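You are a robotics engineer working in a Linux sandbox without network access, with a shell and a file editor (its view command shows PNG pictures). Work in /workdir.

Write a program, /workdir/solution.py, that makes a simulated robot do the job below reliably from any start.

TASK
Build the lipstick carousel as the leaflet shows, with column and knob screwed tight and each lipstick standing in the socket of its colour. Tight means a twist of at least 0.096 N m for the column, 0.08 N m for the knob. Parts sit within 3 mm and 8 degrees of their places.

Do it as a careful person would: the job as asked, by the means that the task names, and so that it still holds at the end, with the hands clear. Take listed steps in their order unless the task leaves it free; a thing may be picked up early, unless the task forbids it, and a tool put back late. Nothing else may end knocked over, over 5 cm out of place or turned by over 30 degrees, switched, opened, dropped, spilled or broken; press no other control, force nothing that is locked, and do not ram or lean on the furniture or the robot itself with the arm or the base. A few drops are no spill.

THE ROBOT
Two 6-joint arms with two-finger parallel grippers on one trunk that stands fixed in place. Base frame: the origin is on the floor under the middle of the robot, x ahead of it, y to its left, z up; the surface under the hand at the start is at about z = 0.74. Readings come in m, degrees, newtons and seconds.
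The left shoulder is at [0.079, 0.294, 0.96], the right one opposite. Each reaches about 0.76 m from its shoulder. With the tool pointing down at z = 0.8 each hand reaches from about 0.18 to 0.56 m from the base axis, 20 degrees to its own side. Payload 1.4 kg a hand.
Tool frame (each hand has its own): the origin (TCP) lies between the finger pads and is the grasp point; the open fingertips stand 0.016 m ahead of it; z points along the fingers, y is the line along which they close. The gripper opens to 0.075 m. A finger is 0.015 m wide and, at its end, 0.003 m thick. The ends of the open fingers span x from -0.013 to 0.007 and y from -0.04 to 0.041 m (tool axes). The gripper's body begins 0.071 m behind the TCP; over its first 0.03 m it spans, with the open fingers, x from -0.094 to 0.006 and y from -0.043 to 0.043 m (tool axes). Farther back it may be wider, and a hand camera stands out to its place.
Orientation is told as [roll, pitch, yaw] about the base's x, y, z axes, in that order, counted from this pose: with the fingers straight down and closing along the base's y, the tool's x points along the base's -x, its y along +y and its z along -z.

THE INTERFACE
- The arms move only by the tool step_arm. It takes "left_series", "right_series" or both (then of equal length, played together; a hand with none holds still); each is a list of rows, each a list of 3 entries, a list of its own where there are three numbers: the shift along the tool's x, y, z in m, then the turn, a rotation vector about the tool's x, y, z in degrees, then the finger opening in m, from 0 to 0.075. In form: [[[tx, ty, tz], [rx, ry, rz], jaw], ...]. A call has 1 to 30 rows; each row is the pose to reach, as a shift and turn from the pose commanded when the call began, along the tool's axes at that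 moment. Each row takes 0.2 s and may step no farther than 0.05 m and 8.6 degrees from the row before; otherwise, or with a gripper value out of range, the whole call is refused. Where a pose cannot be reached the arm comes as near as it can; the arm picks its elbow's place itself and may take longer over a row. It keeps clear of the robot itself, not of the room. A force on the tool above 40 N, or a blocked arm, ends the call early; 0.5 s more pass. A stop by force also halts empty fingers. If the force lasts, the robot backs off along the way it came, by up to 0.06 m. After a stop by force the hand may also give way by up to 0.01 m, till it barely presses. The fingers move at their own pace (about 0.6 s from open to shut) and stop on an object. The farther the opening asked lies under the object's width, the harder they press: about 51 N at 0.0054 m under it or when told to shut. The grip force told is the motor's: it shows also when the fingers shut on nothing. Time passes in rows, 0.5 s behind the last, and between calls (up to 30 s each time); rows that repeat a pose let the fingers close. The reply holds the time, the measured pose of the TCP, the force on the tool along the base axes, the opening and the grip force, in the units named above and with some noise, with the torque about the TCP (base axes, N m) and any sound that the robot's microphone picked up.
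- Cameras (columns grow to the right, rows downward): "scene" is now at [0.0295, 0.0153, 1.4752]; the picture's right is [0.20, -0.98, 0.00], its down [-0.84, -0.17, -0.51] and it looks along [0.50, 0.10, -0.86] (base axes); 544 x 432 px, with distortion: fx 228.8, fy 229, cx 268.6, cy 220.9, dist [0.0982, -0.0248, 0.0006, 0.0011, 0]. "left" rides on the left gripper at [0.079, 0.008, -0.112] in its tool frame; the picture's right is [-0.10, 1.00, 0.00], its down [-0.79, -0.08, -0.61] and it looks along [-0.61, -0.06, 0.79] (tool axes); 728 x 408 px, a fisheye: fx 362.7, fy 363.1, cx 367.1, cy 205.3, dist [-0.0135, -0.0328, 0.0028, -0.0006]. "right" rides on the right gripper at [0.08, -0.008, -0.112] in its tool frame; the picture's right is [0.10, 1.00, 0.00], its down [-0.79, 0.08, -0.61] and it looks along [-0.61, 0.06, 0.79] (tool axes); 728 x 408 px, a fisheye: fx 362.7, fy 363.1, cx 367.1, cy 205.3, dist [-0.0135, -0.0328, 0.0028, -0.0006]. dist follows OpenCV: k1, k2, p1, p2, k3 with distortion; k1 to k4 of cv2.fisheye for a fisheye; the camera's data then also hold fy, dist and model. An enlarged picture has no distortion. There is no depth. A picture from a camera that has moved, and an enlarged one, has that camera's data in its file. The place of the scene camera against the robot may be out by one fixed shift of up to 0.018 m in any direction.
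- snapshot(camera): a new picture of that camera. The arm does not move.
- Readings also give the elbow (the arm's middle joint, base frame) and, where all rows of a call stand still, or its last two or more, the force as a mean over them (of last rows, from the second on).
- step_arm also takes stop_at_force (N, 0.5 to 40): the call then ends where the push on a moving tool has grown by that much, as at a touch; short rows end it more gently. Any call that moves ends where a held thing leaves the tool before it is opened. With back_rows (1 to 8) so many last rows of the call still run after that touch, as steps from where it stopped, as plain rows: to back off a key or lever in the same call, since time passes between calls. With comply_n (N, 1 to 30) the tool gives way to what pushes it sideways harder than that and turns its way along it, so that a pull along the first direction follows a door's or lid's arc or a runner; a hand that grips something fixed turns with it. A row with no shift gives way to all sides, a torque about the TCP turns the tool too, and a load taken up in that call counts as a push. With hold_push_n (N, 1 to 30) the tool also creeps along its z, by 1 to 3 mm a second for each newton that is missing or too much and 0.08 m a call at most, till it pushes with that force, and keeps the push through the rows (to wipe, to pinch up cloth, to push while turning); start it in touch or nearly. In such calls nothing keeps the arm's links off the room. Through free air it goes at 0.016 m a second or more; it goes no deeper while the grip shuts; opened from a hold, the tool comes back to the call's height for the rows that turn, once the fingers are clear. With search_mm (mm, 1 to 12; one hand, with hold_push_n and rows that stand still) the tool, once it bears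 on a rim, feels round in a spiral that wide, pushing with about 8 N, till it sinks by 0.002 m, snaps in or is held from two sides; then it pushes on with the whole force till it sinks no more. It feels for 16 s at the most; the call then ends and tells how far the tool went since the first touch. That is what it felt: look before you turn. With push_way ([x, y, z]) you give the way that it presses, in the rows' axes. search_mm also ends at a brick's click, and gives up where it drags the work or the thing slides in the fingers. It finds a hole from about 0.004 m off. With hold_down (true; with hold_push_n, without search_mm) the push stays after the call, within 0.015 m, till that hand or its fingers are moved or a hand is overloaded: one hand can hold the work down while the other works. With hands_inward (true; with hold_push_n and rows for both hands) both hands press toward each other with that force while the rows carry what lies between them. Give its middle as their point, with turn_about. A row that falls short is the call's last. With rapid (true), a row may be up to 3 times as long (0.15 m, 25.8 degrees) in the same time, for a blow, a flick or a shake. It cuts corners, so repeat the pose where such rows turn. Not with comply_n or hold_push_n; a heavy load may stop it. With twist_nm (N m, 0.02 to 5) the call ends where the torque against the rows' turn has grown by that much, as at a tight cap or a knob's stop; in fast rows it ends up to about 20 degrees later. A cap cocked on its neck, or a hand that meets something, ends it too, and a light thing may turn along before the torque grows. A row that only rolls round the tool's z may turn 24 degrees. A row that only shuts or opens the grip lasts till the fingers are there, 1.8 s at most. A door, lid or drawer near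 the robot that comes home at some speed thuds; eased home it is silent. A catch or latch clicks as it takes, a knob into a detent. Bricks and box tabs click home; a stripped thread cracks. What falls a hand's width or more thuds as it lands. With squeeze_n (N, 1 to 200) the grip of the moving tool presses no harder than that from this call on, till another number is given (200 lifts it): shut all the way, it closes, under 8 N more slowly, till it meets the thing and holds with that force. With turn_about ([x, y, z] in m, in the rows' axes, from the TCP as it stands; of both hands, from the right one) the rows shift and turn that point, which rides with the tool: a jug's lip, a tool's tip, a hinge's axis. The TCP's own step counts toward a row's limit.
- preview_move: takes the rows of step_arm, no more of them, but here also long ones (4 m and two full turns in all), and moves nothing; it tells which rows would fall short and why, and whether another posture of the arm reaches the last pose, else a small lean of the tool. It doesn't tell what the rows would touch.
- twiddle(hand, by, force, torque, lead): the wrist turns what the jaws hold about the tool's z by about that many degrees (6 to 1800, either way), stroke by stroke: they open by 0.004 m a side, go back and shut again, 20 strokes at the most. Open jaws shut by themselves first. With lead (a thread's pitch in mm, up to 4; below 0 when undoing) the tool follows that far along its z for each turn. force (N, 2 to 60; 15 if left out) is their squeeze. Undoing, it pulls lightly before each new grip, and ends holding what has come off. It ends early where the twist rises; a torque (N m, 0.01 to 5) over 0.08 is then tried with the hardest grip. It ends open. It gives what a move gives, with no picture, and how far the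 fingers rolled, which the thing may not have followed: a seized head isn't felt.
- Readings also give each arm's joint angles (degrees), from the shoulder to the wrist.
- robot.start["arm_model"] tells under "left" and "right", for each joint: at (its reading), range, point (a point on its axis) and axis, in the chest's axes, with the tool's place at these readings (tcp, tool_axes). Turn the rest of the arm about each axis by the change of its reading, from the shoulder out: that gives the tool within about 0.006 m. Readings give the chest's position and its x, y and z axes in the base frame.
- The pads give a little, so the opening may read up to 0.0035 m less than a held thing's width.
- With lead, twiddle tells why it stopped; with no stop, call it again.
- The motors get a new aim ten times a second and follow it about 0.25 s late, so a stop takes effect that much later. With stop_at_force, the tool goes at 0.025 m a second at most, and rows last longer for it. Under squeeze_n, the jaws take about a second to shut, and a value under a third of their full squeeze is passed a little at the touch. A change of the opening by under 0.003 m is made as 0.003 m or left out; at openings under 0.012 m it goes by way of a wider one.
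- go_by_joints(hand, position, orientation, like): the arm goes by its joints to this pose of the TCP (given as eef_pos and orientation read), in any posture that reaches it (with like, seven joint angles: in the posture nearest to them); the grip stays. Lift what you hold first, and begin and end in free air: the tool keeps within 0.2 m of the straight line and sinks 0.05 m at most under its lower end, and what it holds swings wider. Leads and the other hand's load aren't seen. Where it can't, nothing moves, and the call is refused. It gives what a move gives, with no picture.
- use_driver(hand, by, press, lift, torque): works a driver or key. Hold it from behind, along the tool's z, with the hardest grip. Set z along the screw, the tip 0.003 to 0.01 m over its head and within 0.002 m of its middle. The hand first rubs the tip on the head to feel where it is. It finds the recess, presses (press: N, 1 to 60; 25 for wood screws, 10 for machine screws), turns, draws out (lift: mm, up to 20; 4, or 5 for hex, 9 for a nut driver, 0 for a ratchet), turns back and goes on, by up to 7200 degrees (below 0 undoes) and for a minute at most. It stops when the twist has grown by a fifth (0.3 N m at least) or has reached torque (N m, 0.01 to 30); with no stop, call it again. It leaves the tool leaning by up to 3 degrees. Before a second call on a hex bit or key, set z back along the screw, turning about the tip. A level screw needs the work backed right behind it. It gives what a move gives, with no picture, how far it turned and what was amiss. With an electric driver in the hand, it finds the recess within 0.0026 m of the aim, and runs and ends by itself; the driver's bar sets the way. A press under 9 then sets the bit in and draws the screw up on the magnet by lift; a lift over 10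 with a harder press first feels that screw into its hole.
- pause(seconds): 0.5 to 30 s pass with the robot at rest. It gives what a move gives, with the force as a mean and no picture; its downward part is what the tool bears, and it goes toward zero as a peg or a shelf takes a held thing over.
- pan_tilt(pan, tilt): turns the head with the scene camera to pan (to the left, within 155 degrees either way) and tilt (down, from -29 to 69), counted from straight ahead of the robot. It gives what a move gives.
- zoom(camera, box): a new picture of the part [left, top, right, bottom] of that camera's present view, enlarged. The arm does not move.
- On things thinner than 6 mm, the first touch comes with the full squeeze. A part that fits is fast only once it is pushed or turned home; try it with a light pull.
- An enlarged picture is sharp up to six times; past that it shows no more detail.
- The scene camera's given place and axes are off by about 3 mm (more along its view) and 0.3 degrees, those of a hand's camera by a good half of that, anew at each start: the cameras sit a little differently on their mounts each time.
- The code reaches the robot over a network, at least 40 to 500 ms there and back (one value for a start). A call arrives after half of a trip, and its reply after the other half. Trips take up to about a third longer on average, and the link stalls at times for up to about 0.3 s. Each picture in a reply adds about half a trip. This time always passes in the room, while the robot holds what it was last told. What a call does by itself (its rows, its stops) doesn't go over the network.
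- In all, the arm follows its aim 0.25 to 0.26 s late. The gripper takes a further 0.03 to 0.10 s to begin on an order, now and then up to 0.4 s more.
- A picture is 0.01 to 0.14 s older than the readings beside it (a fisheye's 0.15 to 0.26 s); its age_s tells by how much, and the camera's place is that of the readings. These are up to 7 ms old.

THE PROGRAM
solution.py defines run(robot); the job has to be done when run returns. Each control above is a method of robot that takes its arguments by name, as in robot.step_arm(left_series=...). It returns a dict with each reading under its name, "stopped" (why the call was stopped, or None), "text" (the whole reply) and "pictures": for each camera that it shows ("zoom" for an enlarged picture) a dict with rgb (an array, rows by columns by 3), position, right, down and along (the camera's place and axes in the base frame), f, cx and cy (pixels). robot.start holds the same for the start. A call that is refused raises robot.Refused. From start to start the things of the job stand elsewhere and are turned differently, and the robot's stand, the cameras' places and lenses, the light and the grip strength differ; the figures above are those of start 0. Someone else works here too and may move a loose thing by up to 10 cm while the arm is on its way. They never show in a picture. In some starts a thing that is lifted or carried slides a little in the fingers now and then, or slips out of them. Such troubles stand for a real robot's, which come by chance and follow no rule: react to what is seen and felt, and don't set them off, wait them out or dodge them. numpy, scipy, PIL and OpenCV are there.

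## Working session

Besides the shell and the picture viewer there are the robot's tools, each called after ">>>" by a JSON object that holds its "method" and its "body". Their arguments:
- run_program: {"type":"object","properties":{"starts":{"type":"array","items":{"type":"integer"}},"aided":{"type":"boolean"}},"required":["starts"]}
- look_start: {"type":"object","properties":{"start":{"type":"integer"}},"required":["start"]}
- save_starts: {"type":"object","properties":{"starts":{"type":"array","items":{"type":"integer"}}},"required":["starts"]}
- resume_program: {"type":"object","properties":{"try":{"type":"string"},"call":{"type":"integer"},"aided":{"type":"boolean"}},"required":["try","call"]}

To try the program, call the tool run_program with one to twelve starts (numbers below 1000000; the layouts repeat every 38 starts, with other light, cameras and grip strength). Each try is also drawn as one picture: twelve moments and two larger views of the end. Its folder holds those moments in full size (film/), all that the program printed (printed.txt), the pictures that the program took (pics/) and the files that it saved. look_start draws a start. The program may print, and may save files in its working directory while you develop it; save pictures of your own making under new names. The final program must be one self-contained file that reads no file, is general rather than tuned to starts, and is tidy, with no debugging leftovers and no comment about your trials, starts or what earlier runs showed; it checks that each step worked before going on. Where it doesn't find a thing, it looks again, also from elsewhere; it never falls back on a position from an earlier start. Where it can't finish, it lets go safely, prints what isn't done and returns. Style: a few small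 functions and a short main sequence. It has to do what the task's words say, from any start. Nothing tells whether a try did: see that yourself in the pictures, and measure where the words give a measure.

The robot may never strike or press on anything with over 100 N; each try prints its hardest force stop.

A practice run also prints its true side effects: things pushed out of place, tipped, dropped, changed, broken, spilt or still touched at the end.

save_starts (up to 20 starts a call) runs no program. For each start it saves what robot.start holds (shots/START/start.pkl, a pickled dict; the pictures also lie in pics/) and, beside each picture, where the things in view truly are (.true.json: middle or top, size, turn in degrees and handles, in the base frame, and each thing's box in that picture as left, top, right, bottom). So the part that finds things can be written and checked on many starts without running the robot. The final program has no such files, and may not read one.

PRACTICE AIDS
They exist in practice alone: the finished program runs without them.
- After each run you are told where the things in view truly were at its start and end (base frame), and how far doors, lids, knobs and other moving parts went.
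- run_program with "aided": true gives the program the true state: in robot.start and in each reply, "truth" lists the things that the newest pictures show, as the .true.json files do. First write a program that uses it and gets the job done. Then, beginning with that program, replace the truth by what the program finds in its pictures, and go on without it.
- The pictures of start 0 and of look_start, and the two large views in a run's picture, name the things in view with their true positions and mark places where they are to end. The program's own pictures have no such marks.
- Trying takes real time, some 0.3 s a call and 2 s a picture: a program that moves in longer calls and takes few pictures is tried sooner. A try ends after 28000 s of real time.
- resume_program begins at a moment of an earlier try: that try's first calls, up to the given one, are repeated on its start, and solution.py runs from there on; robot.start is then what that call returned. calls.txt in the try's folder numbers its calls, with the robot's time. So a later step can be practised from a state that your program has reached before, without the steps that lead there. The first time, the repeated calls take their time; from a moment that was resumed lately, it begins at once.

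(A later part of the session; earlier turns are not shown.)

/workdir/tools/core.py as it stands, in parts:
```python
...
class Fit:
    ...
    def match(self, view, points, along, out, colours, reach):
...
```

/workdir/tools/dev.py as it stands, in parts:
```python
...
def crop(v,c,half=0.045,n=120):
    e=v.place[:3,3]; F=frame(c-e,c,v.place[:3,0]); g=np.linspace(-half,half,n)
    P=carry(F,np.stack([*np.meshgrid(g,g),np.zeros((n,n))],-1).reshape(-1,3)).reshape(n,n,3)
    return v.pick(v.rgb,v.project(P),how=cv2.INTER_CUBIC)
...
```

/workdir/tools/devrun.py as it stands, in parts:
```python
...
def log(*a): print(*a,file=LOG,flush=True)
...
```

View /workdir/runs/053_start45/film.png

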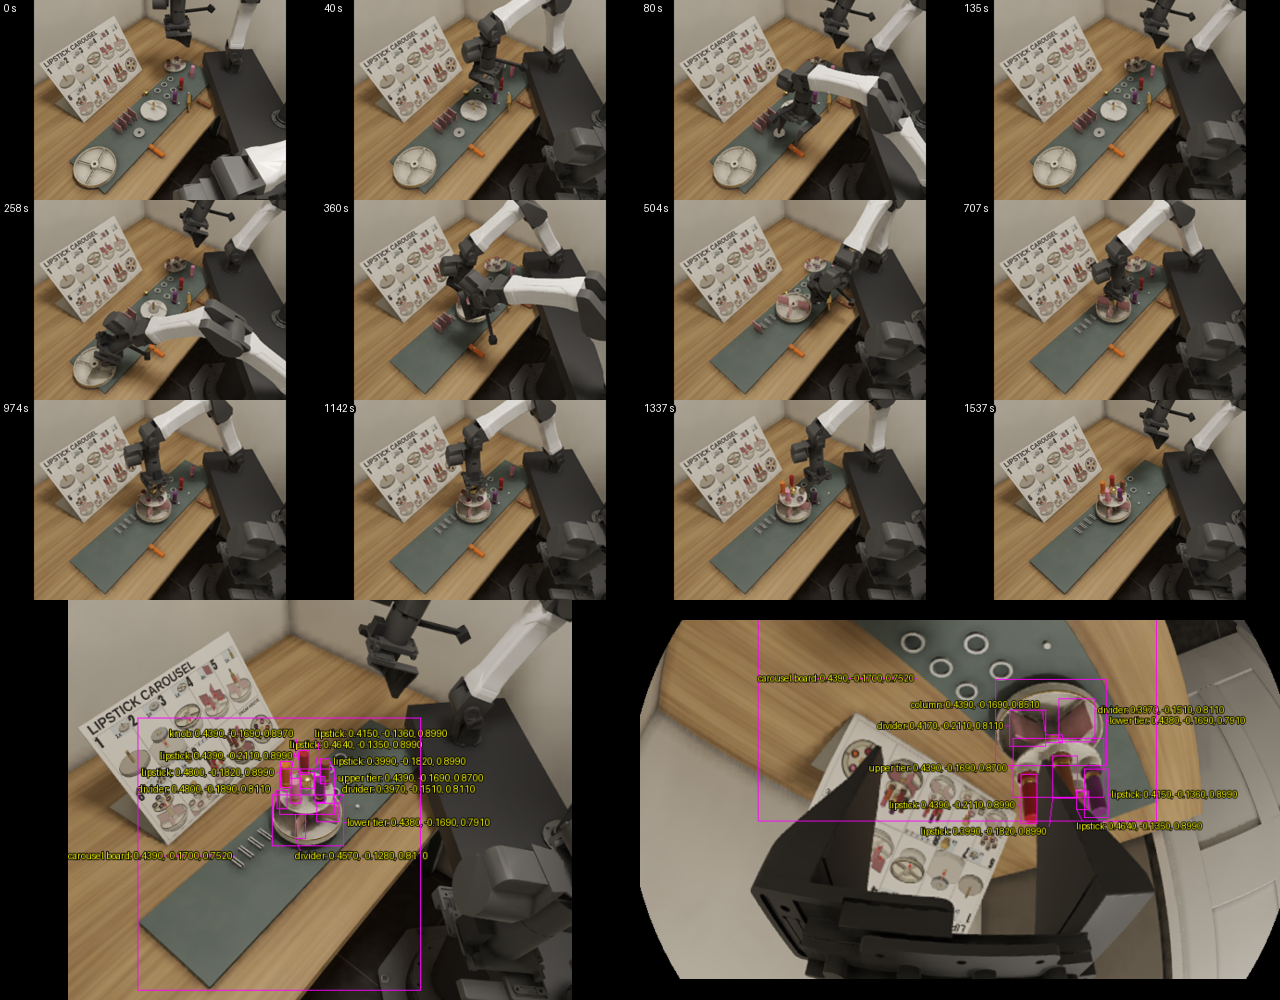

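>>> {"method": "run_program", "body": {"starts": [24,25,26,27], "aided": false}}

```text
start 24: the program ran to its end; ended at 1592 s after 776 calls; force stops 0; side effects: none; picture: runs/054_start24/film.png
truly, at the start (base frame, m): bearing ring middle [0.424, 0.033, 0.754], turned 26.0 degrees; lower tier middle [0.514, 0.413, 0.767], turned -20.0 degrees; divider middle [0.578, 0.268, 0.782], turned 0.0 degrees; divider middle [0.578, 0.238, 0.782], turned 0.0 degrees; divider middle [0.578, 0.208, 0.782], turned 0.0 degrees; divider middle [0.578, 0.178, 0.782], turned 0.0 degrees; upper tier middle [0.449, -0.248, 0.764], turned -124.0 degrees; lipstick middle [0.467, -0.033, 0.788], turned -41.0 degrees; lipstick middle [0.51, -0.09, 0.788], turned -65.0 degrees; lipstick middle [0.643, -0.194, 0.776], turned -163.0 degrees; lipstick middle [0.616, 0.069, 0.788], turned -153.0 degrees; lipstick middle [0.666, -0.065, 0.75], turned -93.0 degrees; column middle [0.524, 0.243, 0.764], turned -150.0 degrees; knob middle [0.468, -0.1, 0.766], turned -90.0 degrees; carousel foot middle [0.53, 0.09, 0.785], turned -90.0 degrees; bathroom door middle [0.05, 0.769, 0.999], turned to 0.0 degrees (shut 0.0, open 100.0)
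truly, at the end (base frame, m): lower tier middle [0.529, 0.088, 0.791], turned -2.0 degrees; divider middle [0.525, 0.042, 0.811], turned -92.0 degrees; divider middle [0.531, 0.133, 0.811], turned -92.0 degrees; divider middle [0.576, 0.087, 0.811], turned -2.0 degrees; divider middle [0.484, 0.089, 0.811], turned -2.0 degrees; upper tier middle [0.53, 0.088, 0.87], turned -147.0 degrees; lipstick middle [0.507, 0.123, 0.899], turned 1.0 degrees; lipstick middle [0.49, 0.077, 0.899], turned -3.0 degrees; lipstick middle [0.528, 0.046, 0.899], turned -170.0 degrees; lipstick middle [0.569, 0.073, 0.899], turned 48.0 degrees; lipstick middle [0.557, 0.121, 0.899], turned -137.0 degrees; column middle [0.53, 0.088, 0.851], turned -140.0 degrees; knob middle [0.53, 0.088, 0.897], turned -108.0 degrees; carousel foot middle [0.53, 0.088, 0.785], turned -92.0 degrees
truly, parts that move: bathroom door turns from 0 (shut) to 100 (open) degrees: 0 at the start, 0 to 0 on the way, 0 at the end
done

start 25: the program ran to its end; ended at 1519 s after 663 calls; force stops 0; side effects: none; picture: runs/054_start25/film.png
truly, at the start (base frame, m): bearing ring middle [0.319, 0.048, 0.752], turned 180.0 degrees; lower tier middle [0.318, 0.375, 0.766], turned -4.0 degrees; divider middle [0.478, 0.268, 0.782], turned 0.0 degrees; divider middle [0.478, 0.238, 0.782], turned 0.0 degrees; divider middle [0.478, 0.208, 0.782], turned 0.0 degrees; divider middle [0.478, 0.178, 0.782], turned 0.0 degrees; upper tier middle [0.325, -0.218, 0.763], turned 116.0 degrees; lipstick middle [0.432, -0.272, 0.788], turned -74.0 degrees; lipstick middle [0.496, -0.018, 0.788], turned -90.0 degrees; lipstick middle [0.555, -0.155, 0.776], turned 75.0 degrees; lipstick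 middle [0.383, 0.0, 0.788], turned 112.0 degrees; lipstick middle [0.426, 0.217, 0.788], turned -22.0 degrees; column middle [0.523, -0.099, 0.764], turned 180.0 degrees; knob middle [0.368, -0.1, 0.766], turned -90.0 degrees; carousel foot middle [0.43, 0.09, 0.785], turned -90.0 degrees; carousel board middle [0.43, 0.09, 0.752], turned -90.0 degrees
truly, at the end (base frame, m): lower tier middle [0.432, 0.091, 0.791], turned -73.0 degrees; divider middle [0.446, 0.047, 0.811], turned -73.0 degrees; divider middle [0.475, 0.104, 0.811], turned 18.0 degrees; divider middle [0.419, 0.134, 0.811], turned -73.0 degrees; divider middle [0.389, 0.078, 0.811], turned 17.0 degrees; upper tier middle [0.431, 0.09, 0.87], turned 91.0 degrees; lipstick middle [0.473, 0.091, 0.899], turned -123.0 degrees; lipstick middle [0.443, 0.13, 0.899], turned -137.0 degrees; lipstick middle [0.397, 0.114, 0.899], turned 26.0 degrees; lipstick middle [0.398, 0.066, 0.899], turned 51.0 degrees; lipstick middle [0.445, 0.05, 0.899], turned -22.0 degrees; column middle [0.432, 0.09, 0.851], turned -149.0 degrees; knob middle [0.432, 0.09, 0.897], turned -42.0 degrees; carousel foot middle [0.432, 0.09, 0.785], turned -91.0 degrees; carousel board middle [0.43, 0.09, 0.752], turned -90.0 degrees
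done

start 26: the program ran to its end; ended at 1471 s after 671 calls; force stops 0; side effects: none; picture: runs/054_start26/film.png
truly, at the start (base frame, m): bearing ring middle [0.353, 0.142, 0.756], turned 178.0 degrees; lower tier middle [0.305, 0.387, 0.767], turned -146.0 degrees; divider middle [0.428, 0.218, 0.782], turned 0.0 degrees; divider middle [0.428, 0.188, 0.782], turned 0.0 degrees; divider middle [0.428, 0.158, 0.782], turned 0.0 degrees; divider middle [0.428, 0.128, 0.782], turned 0.0 degrees; upper tier middle [0.411, -0.299, 0.764], turned -54.0 degrees; lipstick middle [0.515, -0.108, 0.763], turned 91.0 degrees; lipstick middle [0.357, -0.053, 0.788], turned -59.0 degrees; lipstick middle [0.501, -0.184, 0.776], turned -156.0 degrees; lipstick middle [0.517, 0.066, 0.75], turned 93.0 degrees; lipstick middle [0.358, -0.134, 0.788], turned -51.0 degrees; column middle [0.304, 0.238, 0.764], turned 49.0 degrees; knob middle [0.404, -0.092, 0.766], turned -158.0 degrees; carousel foot middle [0.38, 0.04, 0.785], turned -90.0 degrees; carousel board middle [0.38, 0.04, 0.752], turned -90.0 degrees
truly, at the end (base frame, m): lower tier middle [0.38, 0.04, 0.791], turned 22.0 degrees; divider middle [0.397, -0.002, 0.811], turned -68.0 degrees; divider middle [0.363, 0.082, 0.811], turned -68.0 degrees; divider middle [0.336, 0.025, 0.811], turned 22.0 degrees; upper tier middle [0.381, 0.04, 0.87], turned 26.0 degrees; lipstick middle [0.398, 0.002, 0.899], turned 120.0 degrees; lipstick middle [0.423, 0.046, 0.899], turned -97.0 degrees; lipstick middle [0.388, 0.081, 0.899], turned 164.0 degrees; lipstick middle [0.344, 0.06, 0.899], turned 73.0 degrees; lipstick middle [0.35, 0.011, 0.899], turned -88.0 degrees; column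 middle [0.38, 0.041, 0.851], turned 88.0 degrees; knob middle [0.38, 0.041, 0.897], turned -162.0 degrees; carousel foot middle [0.38, 0.041, 0.785], turned -91.0 degrees; carousel board middle [0.38, 0.04, 0.752], turned -90.0 degrees
done

start 27: the program ran to its end; ended at 1599 s after 765 calls; force stops 0; side effects: none; picture: runs/054_start27/film.png
truly, at the start (base frame, m): bearing ring middle [0.383, 0.116, 0.756], turned -97.0 degrees; lower tier middle [0.513, 0.269, 0.767], turned 89.0 degrees; divider middle [0.528, 0.168, 0.782], turned 0.0 degrees; divider middle [0.528, 0.138, 0.782], turned 0.0 degrees; divider middle [0.528, 0.108, 0.782], turned 0.0 degrees; divider middle [0.528, 0.078, 0.782], turned 0.0 degrees; upper tier middle [0.489, -0.338, 0.764], turned 133.0 degrees; lipstick middle [0.614, -0.048, 0.766], turned 133.0 degrees; lipstick middle [0.546, -0.118, 0.788], turned -90.0 degrees; lipstick middle [0.483, -0.211, 0.788], turned 168.0 degrees; lipstick middle [0.525, -0.199, 0.788], turned -70.0 degrees; lipstick middle [0.438, -0.153, 0.788], turned -107.0 degrees; column middle [0.574, -0.002, 0.764], turned 69.0 degrees; knob middle [0.329, -0.132, 0.754], turned 125.0 degrees; bathroom door middle [0.0, 0.669, 0.999], turned to 0.0 degrees (shut 0.0, open 100.0)
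truly, at the end (base frame, m): lower tier middle [0.481, -0.01, 0.791], turned 83.0 degrees; divider middle [0.476, -0.055, 0.811], turned -97.0 degrees; divider middle [0.526, -0.016, 0.811], turned -7.0 degrees; divider middle [0.486, 0.035, 0.811], turned -97.0 degrees; divider middle [0.435, -0.005, 0.811], turned -7.0 degrees; upper tier middle [0.481, -0.011, 0.87], turned 94.0 degrees; lipstick middle [0.524, -0.008, 0.899], turned -145.0 degrees; lipstick middle [0.491, 0.029, 0.899], turned -129.0 degrees; lipstick middle [0.446, 0.011, 0.899], turned -151.0 degrees; lipstick middle [0.449, -0.038, 0.899], turned 19.0 degrees; lipstick middle [0.497, -0.05, 0.899], turned -123.0 degrees; column middle [0.481, -0.01, 0.851], turned 113.0 degrees; knob middle [0.481, -0.01, 0.897], turned 146.0 degrees; bathroom door middle [0.0, 0.669, 0.999], turned to 0.0 degrees (shut 0.0, open 100.0)
truly, parts that move: bathroom door turns from 0 (shut) to 100 (open) degrees: 0 at the start, 0 to 0 on the way, 0 at the end
done
```

```bash
cd /workdir; python tools/sum.py 054 | cut -c1-200 | head -60; grep -h twists runs/054_*/log.txt | sed 's/.*, \([-0-9.]*\), \([-0-9.]*\)\]/\1 \2/'; ls runs/054_start26/pics | tail -8; cat tools/mont.py
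```

```text
== 054_start24 ## DONE 775 1583.5 | 17 takes 0 short done
 # 0 build_in bearing ring call 15
   aside purple lipstick
 # 4 build_in column call 271
   dabs [1.2,1.6,1.5,2.7,2.9,1.2,3.5,1.6,1.7,6.9] [0.8,1.9,1.2]
== 054_start25 ## DONE 662 1512.8 | 14 takes 0 short done
 # 4 build_in column call 244
   dabs [1.7,1.8,2.5,4,1.2,1,1,0.3,3.6,3.6] [0,0,0]
   enter False [-0.2,0.8,0.4,-0.2,0.9,2.6] [0,0,2]
 # 7 build_in knob call 384
   dabs [1.2,1.8,2,2.5] [-0.5,-0.3,1.2]
== 054_start26 ## DONE 670 1465.5 | 16 takes 0 short done
 # 0 build_in bearing ring call 15
   aside purple lipstick
== 054_start27 ## DONE 764 1592.7 | 17 takes 0 short done
 # 0 build_in bearing ring call 15
   aside column
 # 2 build_in divider call 127
   dabs [2.2,0.8,4.8,0.8,0.9,5.6] [0.6,-0.1,0]
 # 4 build_in column call 277
   dabs [1.6,3.1,2.8,3.5,2.5,7.7] [-0.2,-0.5,1.6]
0.03 0.01 squeeze 40
0.15 0.35 squeeze 40
0.26 0.23 squeeze 40
-0.01 0.01 squeeze 40
   twists [0.24, 0.28] squeeze 40
0.19 0.38 squeeze 40
0.05 0.03 squeeze 40
   twists [0.16, 0.41] squeeze 40
0.3 0.44 squeeze 40
0.16 -0.04 squeeze 40
0.16 0.34 squeeze 40
0.2 0.36 squeeze 40
717_left.json
717_left.png
721_left.json
721_left.png
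724_left.json
724_left.png
728_right.json
728_right.png
import sys
from PIL import Image, ImageDraw
def mont(files, out, cols=2, scale=1.0, label=True):
    ims=[Image.open(f).convert('RGB') for f in files]
    ims=[i.resize((int(i.width*scale),int(i.height*scale)),Image.LANCZOS) for i in ims]
    w=max(i.width for i in ims); h=max(i.height for i in ims)
    rows=(len(ims)+cols-1)//cols
    M=Image.new('RGB',(w*cols,h*rows))
    for k,i in enumerate(ims):
        if label: ImageDraw.Draw(i).text((3,3),'/'.join(files[k].split('/')[-3::2]),fill=(0,255,0))
        M.paste(i,((k%cols)*w,(k//cols)*h))
    M.save(out)
if __name__=='__main__':
    mont(sys.argv[4:],sys.argv[1],int(sys.argv[2]),float(sys.argv[3]))
```

```bash
cd /workdir; cat > tools/endv.py <<'E'
# last three hand pictures of each run, cropped round the carousel
import sys,glob
from PIL import Image, ImageDraw
runs=[d for p in sys.argv[1:] for d in sorted(glob.glob(f'/workdir/runs/{p}*'))]
W,H=420,330
M=Image.new('RGB',(W*3,H*len(runs)))
for r,d in enumerate(runs):
    fs=sorted(glob.glob(d+'/pics/*.png'),key=lambda f:int(f.split('/')[-1].split('_')[0]))[-3:]
    for c,f in enumerate(fs):
        i=Image.open(f).convert('RGB').crop((224,0,504,220)).resize((W,H),Image.LANCZOS)
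        ImageDraw.Draw(i).text((3,3),d.split('/')[-1]+' '+f.split('/')[-1],fill=(0,255,0)); M.paste(i,(c*W,r*H))
M.save('/workdir/view/a.png')
E
python tools/endv.py 054
```

```text
(no output)
```

View /workdir/view/a.png

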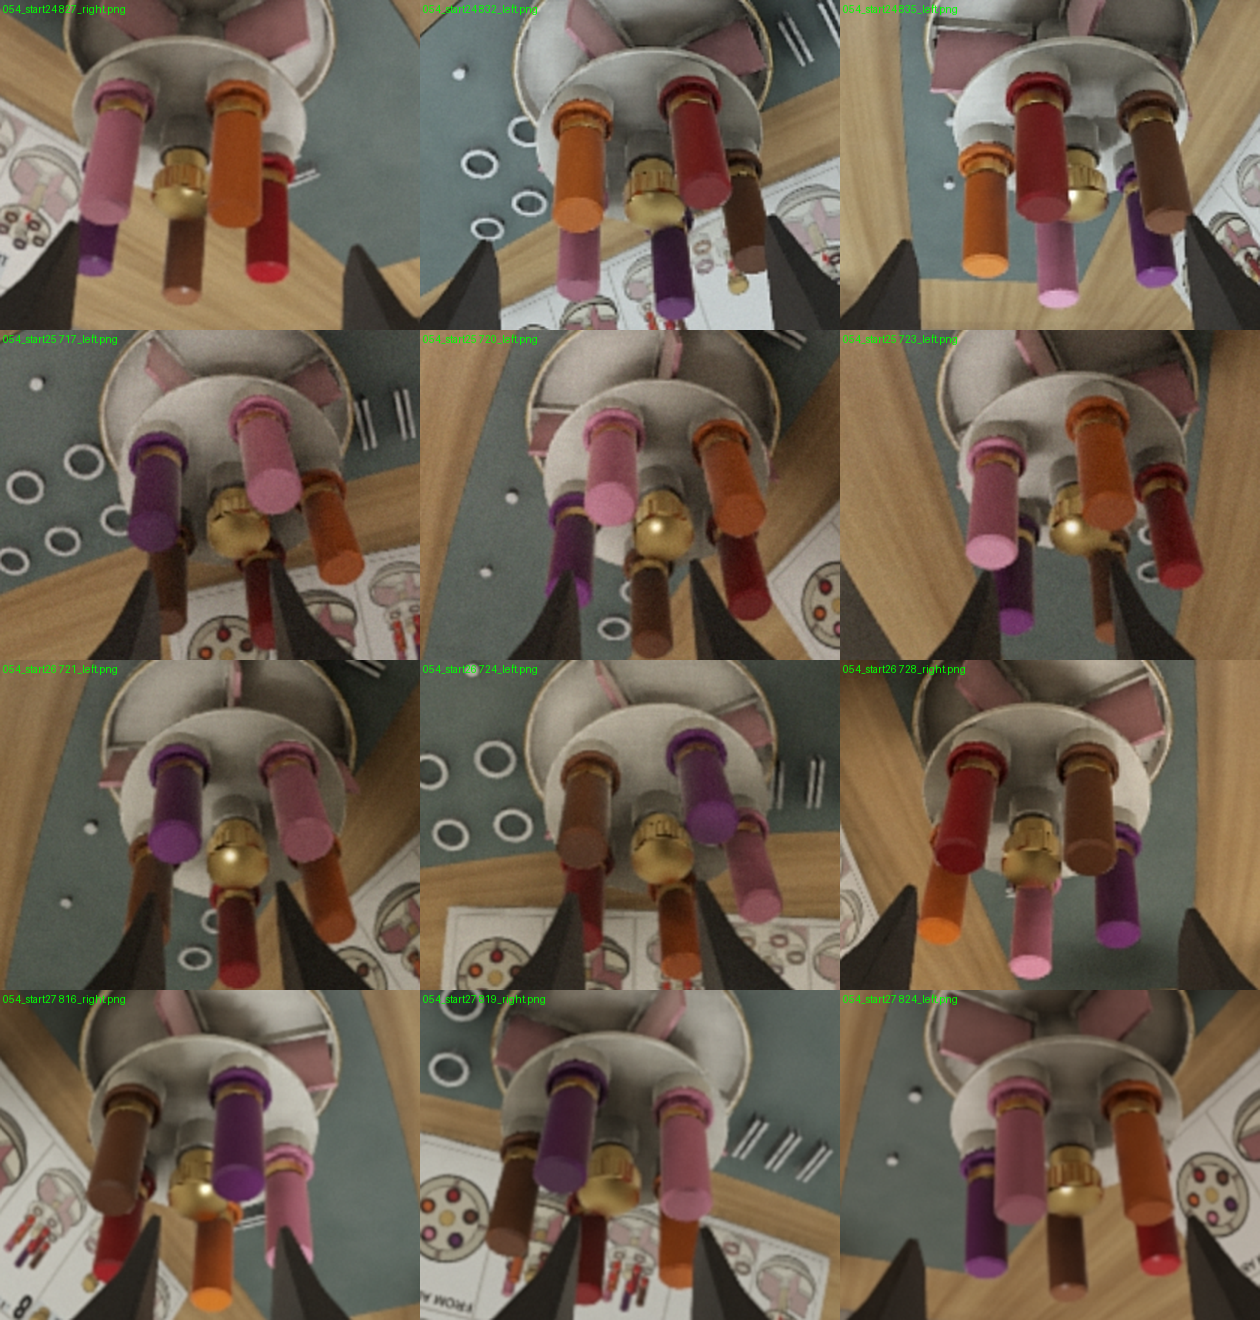

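```bash
cd /workdir; for d in runs/039* runs/040* runs/041* runs/043* runs/053* runs/054*; do [ -f $d/log.txt ] && python - $d <<'E'
import sys,re,ast
L=open(sys.argv[1]+'/log.txt').read().splitlines()
sl=[m for l in L if (m:=re.match(r'   grip \d+ (\[.*?\])',l)) and max(map(abs,ast.literal_eval(m[1])))>3.5]
print(sys.argv[1][5:], 'slides',len(sl),'gone',sum('gone' in l for l in L),'left',sum('left the' in l for l in L),'!!',sum(l.startswith(' !!') for l in L))
E
done
```

```text
039_start20 slides 0 gone 0 left 0 !! 0
039_start21 slides 1 gone 0 left 4 !! 2
039_start22 slides 0 gone 0 left 0 !! 0
039_start23 slides 0 gone 0 left 0 !! 0
040_start76 slides 1 gone 0 left 0 !! 0
040_start77 slides 1 gone 1 left 0 !! 3
040_start78 slides 0 gone 0 left 0 !! 0
040_start79 slides 0 gone 0 left 0 !! 0
041_start80 slides 0 gone 0 left 0 !! 0
041_start81 slides 0 gone 0 left 0 !! 0
041_start82 slides 0 gone 0 left 0 !! 0
041_start83 slides 0 gone 0 left 0 !! 14
043_start121 slides 0 gone 0 left 0 !! 10
043_start82 slides 0 gone 0 left 0 !! 0
043_start83 slides 1 gone 0 left 0 !! 0
043_start84 slides 1 gone 0 left 2 !! 1
053_start121 slides 0 gone 0 left 0 !! 0
053_start45 slides 2 gone 0 left 0 !! 0
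054_start24 slides 0 gone 0 left 0 !! 0
054_start25 slides 0 gone 0 left 0 !! 0
054_start26 slides 0 gone 0 left 0 !! 0
054_start27 slides 1 gone 0 left 0 !! 0
```

>>> {"method": "run_program", "body": {"starts": [28,29,30,31,32], "aided": false}}

```text
start 28: the program ran to its end; ended at 1632 s after 738 calls; force stops 0; side effects: none; picture: runs/055_start28/film.png
truly, at the start (base frame, m): bearing ring middle [0.333, 0.21, 0.756], turned -158.0 degrees; lower tier middle [0.349, 0.395, 0.767], turned 139.0 degrees; divider middle [0.478, 0.268, 0.782], turned 0.0 degrees; divider middle [0.478, 0.238, 0.782], turned 0.0 degrees; divider middle [0.478, 0.208, 0.782], turned 0.0 degrees; divider middle [0.478, 0.178, 0.782], turned 0.0 degrees; upper tier middle [0.354, -0.233, 0.764], turned 85.0 degrees; lipstick middle [0.519, -0.008, 0.788], turned -175.0 degrees; lipstick middle [0.523, -0.053, 0.788], turned -50.0 degrees; lipstick middle [0.459, -0.246, 0.788], turned -69.0 degrees; lipstick middle [0.379, -0.033, 0.788], turned 21.0 degrees; lipstick middle [0.281, -0.017, 0.75], turned -90.0 degrees; column middle [0.424, 0.193, 0.764], turned -88.0 degrees; knob middle [0.389, -0.082, 0.766], turned -107.0 degrees; carousel foot middle [0.43, 0.09, 0.785], turned -90.0 degrees; carousel board middle [0.43, 0.09, 0.752], turned -90.0 degrees
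truly, at the end (base frame, m): lower tier middle [0.43, 0.09, 0.791], turned -71.0 degrees; divider middle [0.445, 0.047, 0.811], turned -70.0 degrees; divider middle [0.473, 0.105, 0.811], turned 19.0 degrees; divider middle [0.414, 0.133, 0.811], turned -70.0 degrees; divider middle [0.387, 0.075, 0.811], turned 20.0 degrees; upper tier middle [0.431, 0.09, 0.87], turned 22.0 degrees; lipstick middle [0.446, 0.051, 0.899], turned -163.0 degrees; lipstick middle [0.472, 0.093, 0.899], turned -99.0 degrees; lipstick middle [0.441, 0.131, 0.899], turned 24.0 degrees; lipstick middle [0.394, 0.112, 0.899], turned -9.0 degrees; lipstick middle [0.398, 0.063, 0.899], turned 35.0 degrees; column middle [0.43, 0.09, 0.851], turned 168.0 degrees; knob middle [0.43, 0.09, 0.897], turned -67.0 degrees; carousel foot middle [0.43, 0.09, 0.785], turned -91.0 degrees; carousel board middle [0.43, 0.09, 0.752], turned -90.0 degrees
done

start 29: the program ran to its end; ended at 1874 s after 736 calls; force stops 0; side effects: none; picture: runs/055_start29/film.png
truly, at the start (base frame, m): bearing ring middle [0.333, 0.205, 0.756], turned 164.0 degrees; lower tier middle [0.394, 0.472, 0.767], turned 10.0 degrees; divider middle [0.478, 0.268, 0.782], turned 0.0 degrees; divider middle [0.478, 0.238, 0.782], turned 0.0 degrees; divider middle [0.478, 0.208, 0.782], turned 0.0 degrees; divider middle [0.478, 0.178, 0.782], turned 0.0 degrees; upper tier middle [0.397, -0.226, 0.764], turned -126.0 degrees; lipstick middle [0.582, 0.254, 0.75], turned -88.0 degrees; lipstick middle [0.41, 0.221, 0.788], turned -166.0 degrees; lipstick middle [0.519, -0.198, 0.788], turned 67.0 degrees; lipstick middle [0.281, 0.096, 0.75], turned 91.0 degrees; lipstick middle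 [0.32, -0.077, 0.776], turned 149.0 degrees; column middle [0.329, -0.022, 0.764], turned -124.0 degrees; knob middle [0.393, -0.086, 0.766], turned 160.0 degrees; carousel foot middle [0.43, 0.09, 0.785], turned -90.0 degrees; carousel board middle [0.43, 0.09, 0.752], turned -90.0 degrees
truly, at the end (base frame, m): lower tier middle [0.43, 0.09, 0.791], turned 99.0 degrees; divider middle [0.474, 0.097, 0.811], turned 9.0 degrees; divider middle [0.437, 0.045, 0.811], turned -81.0 degrees; divider middle [0.385, 0.083, 0.811], turned 10.0 degrees; divider middle [0.422, 0.135, 0.811], turned -81.0 degrees; upper tier middle [0.43, 0.09, 0.87], turned -56.0 degrees; lipstick middle [0.396, 0.066, 0.899], turned -80.0 degrees; lipstick middle [0.442, 0.049, 0.899], turned 148.0 degrees; lipstick middle [0.473, 0.088, 0.899], turned 86.0 degrees; lipstick middle [0.445, 0.129, 0.899], turned -153.0 degrees; lipstick middle [0.397, 0.115, 0.899], turned 113.0 degrees; column middle [0.43, 0.09, 0.851], turned 146.0 degrees; knob middle [0.43, 0.09, 0.897], turned 143.0 degrees; carousel foot middle [0.43, 0.09, 0.785], turned -91.0 degrees; carousel board middle [0.43, 0.09, 0.752], turned -90.0 degrees
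done

start 30: the program ran to its end; ended at 1693 s after 707 calls; force stops 0; side effects: none; picture: runs/055_start30/film.png
truly, at the start (base frame, m): bearing ring middle [0.317, 0.214, 0.756], turned -54.0 degrees; lower tier middle [0.415, 0.405, 0.767], turned -98.0 degrees; divider middle [0.428, 0.218, 0.782], turned 0.0 degrees; divider middle [0.428, 0.188, 0.782], turned 0.0 degrees; divider middle [0.428, 0.158, 0.782], turned 0.0 degrees; divider middle [0.428, 0.128, 0.782], turned 0.0 degrees; upper tier middle [0.45, -0.284, 0.764], turned 153.0 degrees; lipstick middle [0.517, 0.034, 0.75], turned -96.0 degrees; lipstick middle [0.413, -0.139, 0.788], turned 98.0 degrees; lipstick middle [0.264, -0.215, 0.776], turned 34.0 degrees; lipstick middle [0.37, 0.131, 0.788], turned -62.0 degrees; lipstick middle [0.398, -0.096, 0.788], turned -139.0 degrees; column middle [0.301, -0.107, 0.764], turned -2.0 degrees; knob middle [0.318, -0.15, 0.766], turned -90.0 degrees; carousel foot middle [0.38, 0.04, 0.785], turned -90.0 degrees; carousel board middle [0.38, 0.04, 0.752], turned -90.0 degrees
truly, at the end (base frame, m): lower tier middle [0.38, 0.04, 0.791], turned 109.0 degrees; divider middle [0.424, 0.055, 0.811], turned 19.0 degrees; divider middle [0.396, -0.004, 0.811], turned -71.0 degrees; divider middle [0.368, 0.083, 0.811], turned -71.0 degrees; divider middle [0.338, 0.022, 0.811], turned 19.0 degrees; upper tier middle [0.381, 0.039, 0.87], turned -119.0 degrees; lipstick middle [0.344, 0.06, 0.899], turned 126.0 degrees; lipstick middle [0.35, 0.011, 0.899], turned 16.0 degrees; lipstick middle [0.398, 0.001, 0.899], turned -40.0 degrees; lipstick middle [0.422, 0.044, 0.899], turned 1.0 degrees; lipstick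 middle [0.389, 0.079, 0.899], turned -162.0 degrees; column middle [0.38, 0.039, 0.851], turned 148.0 degrees; knob middle [0.38, 0.039, 0.897], turned -107.0 degrees; carousel foot middle [0.38, 0.039, 0.785], turned -90.0 degrees; carousel board middle [0.38, 0.04, 0.752], turned -90.0 degrees
done

start 31: the program ran to its end; ended at 455 s after 191 calls; force stops 0; side effects: none; picture: runs/055_start31/film.png
truly, at the start (base frame, m): bearing ring middle [0.512, -0.048, 0.756], turned 91.0 degrees; lower tier middle [0.725, 0.019, 0.767], turned 144.0 degrees; divider middle [0.634, -0.113, 0.782], turned -45.0 degrees; divider middle [0.612, -0.134, 0.782], turned -45.0 degrees; divider middle [0.591, -0.155, 0.782], turned -45.0 degrees; divider middle [0.57, -0.177, 0.782], turned -45.0 degrees; upper tier middle [0.231, -0.387, 0.764], turned 84.0 degrees; lipstick middle [0.481, -0.334, 0.788], turned 124.0 degrees; lipstick middle [0.514, -0.289, 0.788], turned -91.0 degrees; lipstick middle [0.335, -0.436, 0.788], turned -115.0 degrees; lipstick middle [0.569, -0.087, 0.788], turned 164.0 degrees; lipstick middle [0.351, -0.351, 0.788], turned 121.0 degrees; column middle [0.344, -0.273, 0.764], turned -153.0 degrees; knob middle [0.301, -0.257, 0.766], turned 20.0 degrees; carousel foot middle [0.474, -0.205, 0.785], turned -135.0 degrees; carousel board middle [0.474, -0.205, 0.752], turned -135.0 degrees
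truly, at the end (base frame, m): bearing ring middle [0.474, -0.204, 0.772], turned 58.0 degrees; lower tier middle [0.725, 0.019, 0.767], turned 144.0 degrees; divider middle [0.634, -0.113, 0.782], turned -45.0 degrees; divider middle [0.612, -0.134, 0.782], turned -45.0 degrees; divider middle [0.591, -0.155, 0.782], turned -45.0 degrees; divider middle [0.57, -0.177, 0.782], turned -45.0 degrees; upper tier middle [0.231, -0.387, 0.764], turned 84.0 degrees; lipstick middle [0.481, -0.334, 0.788], turned 124.0 degrees; lipstick middle [0.282, -0.48, 0.788], turned 49.0 degrees; lipstick middle [0.335, -0.436, 0.788], turned -115.0 degrees; lipstick middle [0.569, -0.087, 0.788], turned 164.0 degrees; lipstick middle [0.351, -0.351, 0.788], turned 121.0 degrees; column middle [0.343, -0.27, 0.764], turned 117.0 degrees; knob middle [0.301, -0.257, 0.766], turned 20.0 degrees; carousel foot middle [0.474, -0.205, 0.785], turned -135.0 degrees; carousel board middle [0.474, -0.205, 0.752], turned -135.0 degrees
trouble 1 the lower tier is out of reach

start 32: the program ran to its end; ended at 1635 s after 767 calls; force stops 0; side effects: none; picture: runs/055_start32/film.png
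truly, at the start (base frame, m): bearing ring middle [0.369, 0.09, 0.756], turned -3.0 degrees; lower tier middle [0.47, 0.366, 0.767], turned -144.0 degrees; divider middle [0.478, 0.168, 0.782], turned 0.0 degrees; divider middle [0.478, 0.138, 0.782], turned 0.0 degrees; divider middle [0.478, 0.108, 0.782], turned 0.0 degrees; divider middle [0.478, 0.078, 0.782], turned 0.0 degrees; upper tier middle [0.43, -0.365, 0.764], turned 87.0 degrees; lipstick middle [0.362, -0.157, 0.788], turned -178.0 degrees; lipstick middle [0.528, 0.048, 0.788], turned 129.0 degrees; lipstick middle [0.496, -0.222, 0.788], turned -90.0 degrees; lipstick middle [0.41, -0.143, 0.788], turned 17.0 degrees; lipstick middle [0.58, -0.033, 0.75], turned 92.0 degrees; column middle [0.225, -0.08, 0.752], turned -164.0 degrees; knob middle [0.368, -0.2, 0.766], turned -90.0 degrees; carousel foot middle [0.43, -0.01, 0.785], turned -90.0 degrees; carousel board middle [0.43, -0.01, 0.752], turned -90.0 degrees
truly, at the end (base frame, m): lower tier middle [0.431, -0.01, 0.791], turned 80.0 degrees; divider middle [0.421, -0.055, 0.811], turned -100.0 degrees; divider middle [0.477, -0.015, 0.811], turned -10.0 degrees; divider middle [0.439, 0.035, 0.811], turned -100.0 degrees; divider middle [0.387, -0.002, 0.811], turned -10.0 degrees; upper tier middle [0.431, -0.011, 0.87], turned 107.0 degrees; lipstick middle [0.471, 0.001, 0.899], turned 169.0 degrees; lipstick middle [0.432, 0.031, 0.899], turned 138.0 degrees; lipstick middle [0.392, 0.003, 0.899], turned -153.0 degrees; lipstick middle [0.406, -0.044, 0.899], turned 76.0 degrees; lipstick middle [0.455, -0.045, 0.899], turned 50.0 degrees; column middle [0.431, -0.01, 0.851], turned -62.0 degrees; knob middle [0.431, -0.01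, 0.897], turned 168.0 degrees; carousel foot middle [0.431, -0.01, 0.785], turned -91.0 degrees; carousel board middle [0.43, -0.01, 0.752], turned -90.0 degrees
done
```

```bash
cd /workdir; python tools/sum.py 055 | cut -c1-200 | head -70; python tools/endv.py 055_start28 055_start29 055_start30 055_start32
```

```text
== 055_start28 ## DONE 737 1625.1 | 17 takes 0 short done
 # 0 build_in bearing ring call 16
   aside column
 # 6 build_in upper tier call 361
 !! call 365 gone: upper tier None
 !! take call 365: things have moved
   dabs [1.9,0.8,1.9,1.7,1.4,5.4] [0.2,0.5,0]
 # 10 build_in red lipstick call 526
   dabs [0.8,0.9,2,1.4,1,0.8,0.5,0.1,1.7] [0,0,0]
   enter False [-0.2,-0.7,0.6,-1,0,15.4] [-3,-3,-1]
 !! put call 680: there is no clear way for the left arm
== 055_start29 ## DONE 735 1866.5 | 18 takes 0 short done
 # 0 build_in bearing ring call 15
   aside purple lipstick
   stopped 85 row 7 (left hand): the held thing left the tool
 !! take call 85: the left arm was stopped in row 7 (left hand): the held thing left the tool; the commanded pose is now the measured one
 !! put call 86: the bearing ring has left the fingers
 found call 101 [('bearin','l','[-107,115,1]',24,0)]
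 # 1 build_in lower tier call 128
   stopped 139 row 11 (left hand): the held thing left the tool
 !! put call 139: the left arm was stopped in row 11 (left hand): the held thing left the tool; the commanded pose is now the measured one
 !! put_back call 140: the lower tier has left the fingers
 found call 155 [('lower ','l','[-8,308,15]',0,1)]
== 055_start30 ## DONE 706 1686.5 | 16 takes 1 short done
 # 0 build_in bearing ring call 17
   aside red lipstick
   aside purple lipstick
 # 4 build_in column call 298
   dabs [0.7,1.5,1.1,1.9,2.9,0.9,5.6] [0.6,0.1,0.7]
 # 10 build_in red lipstick call 540
   SHORT 667 row 5 (row 5: joint 4 at its end (1 is at the shoulder); short by 0.013 m and 1 degrees)
== 055_start31  !! build_in call 190: the lower tier is | 2 takes 0 short trouble 1 the lower tier is out of reach
 # 0 build_in bearing ring call 18
   aside orange lipstick
   pinch 45.7
 # 1 build_in lower tier call 98
   no way for lower tier
 !! build_in call 98: the lower tier is out of reach
 found call 109 [('lower ','l','[20,336,15]',0,1)]
   no way for lower tier
 !! build_in call 109: the lower tier is out of reach
 found call 119 [('lower ','l','[20,336,15]',0,1)]
   no way for lower tier
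 !! build_in call 119: the lower tier is out of reach
 found call 129 [('lower ','l','[20,335,15]',0,1)]
   no way for lower tier
 !! build_in call 129: the lower tier is out of reach
 found call 139 [('lower ','l','[20,335,15]',0,1)]
== 055_start32 ## DONE 766 1628.1 | 16 takes 0 short done
 # 0 build_in bearing ring call 15
   aside brown lipstick
 # 4 build_in column call 276
 !! call 280 gone: column None
 !! see_part call 280: the column is not where it should be
 found call 298 [('column','l','[-193,-135,1]',90,1)]
   dabs [1.7,2.9,4.9,1.8,3.1,3.4,1.9,5.4] [-4.1,-1.4,1.7]
 # 10 build_in red lipstick call 570
   dabs [2.2,2.1,1.7,6.5] [-0.1,1.4,0]
   dabs [1.2,0.9,1.2,1.1,1,1.6,1.2,1,2] [0,0,0]
   enter False [-0.2,-0.6,0.5,-0.3,-4.8,15.1] [-1,-1,2]
```

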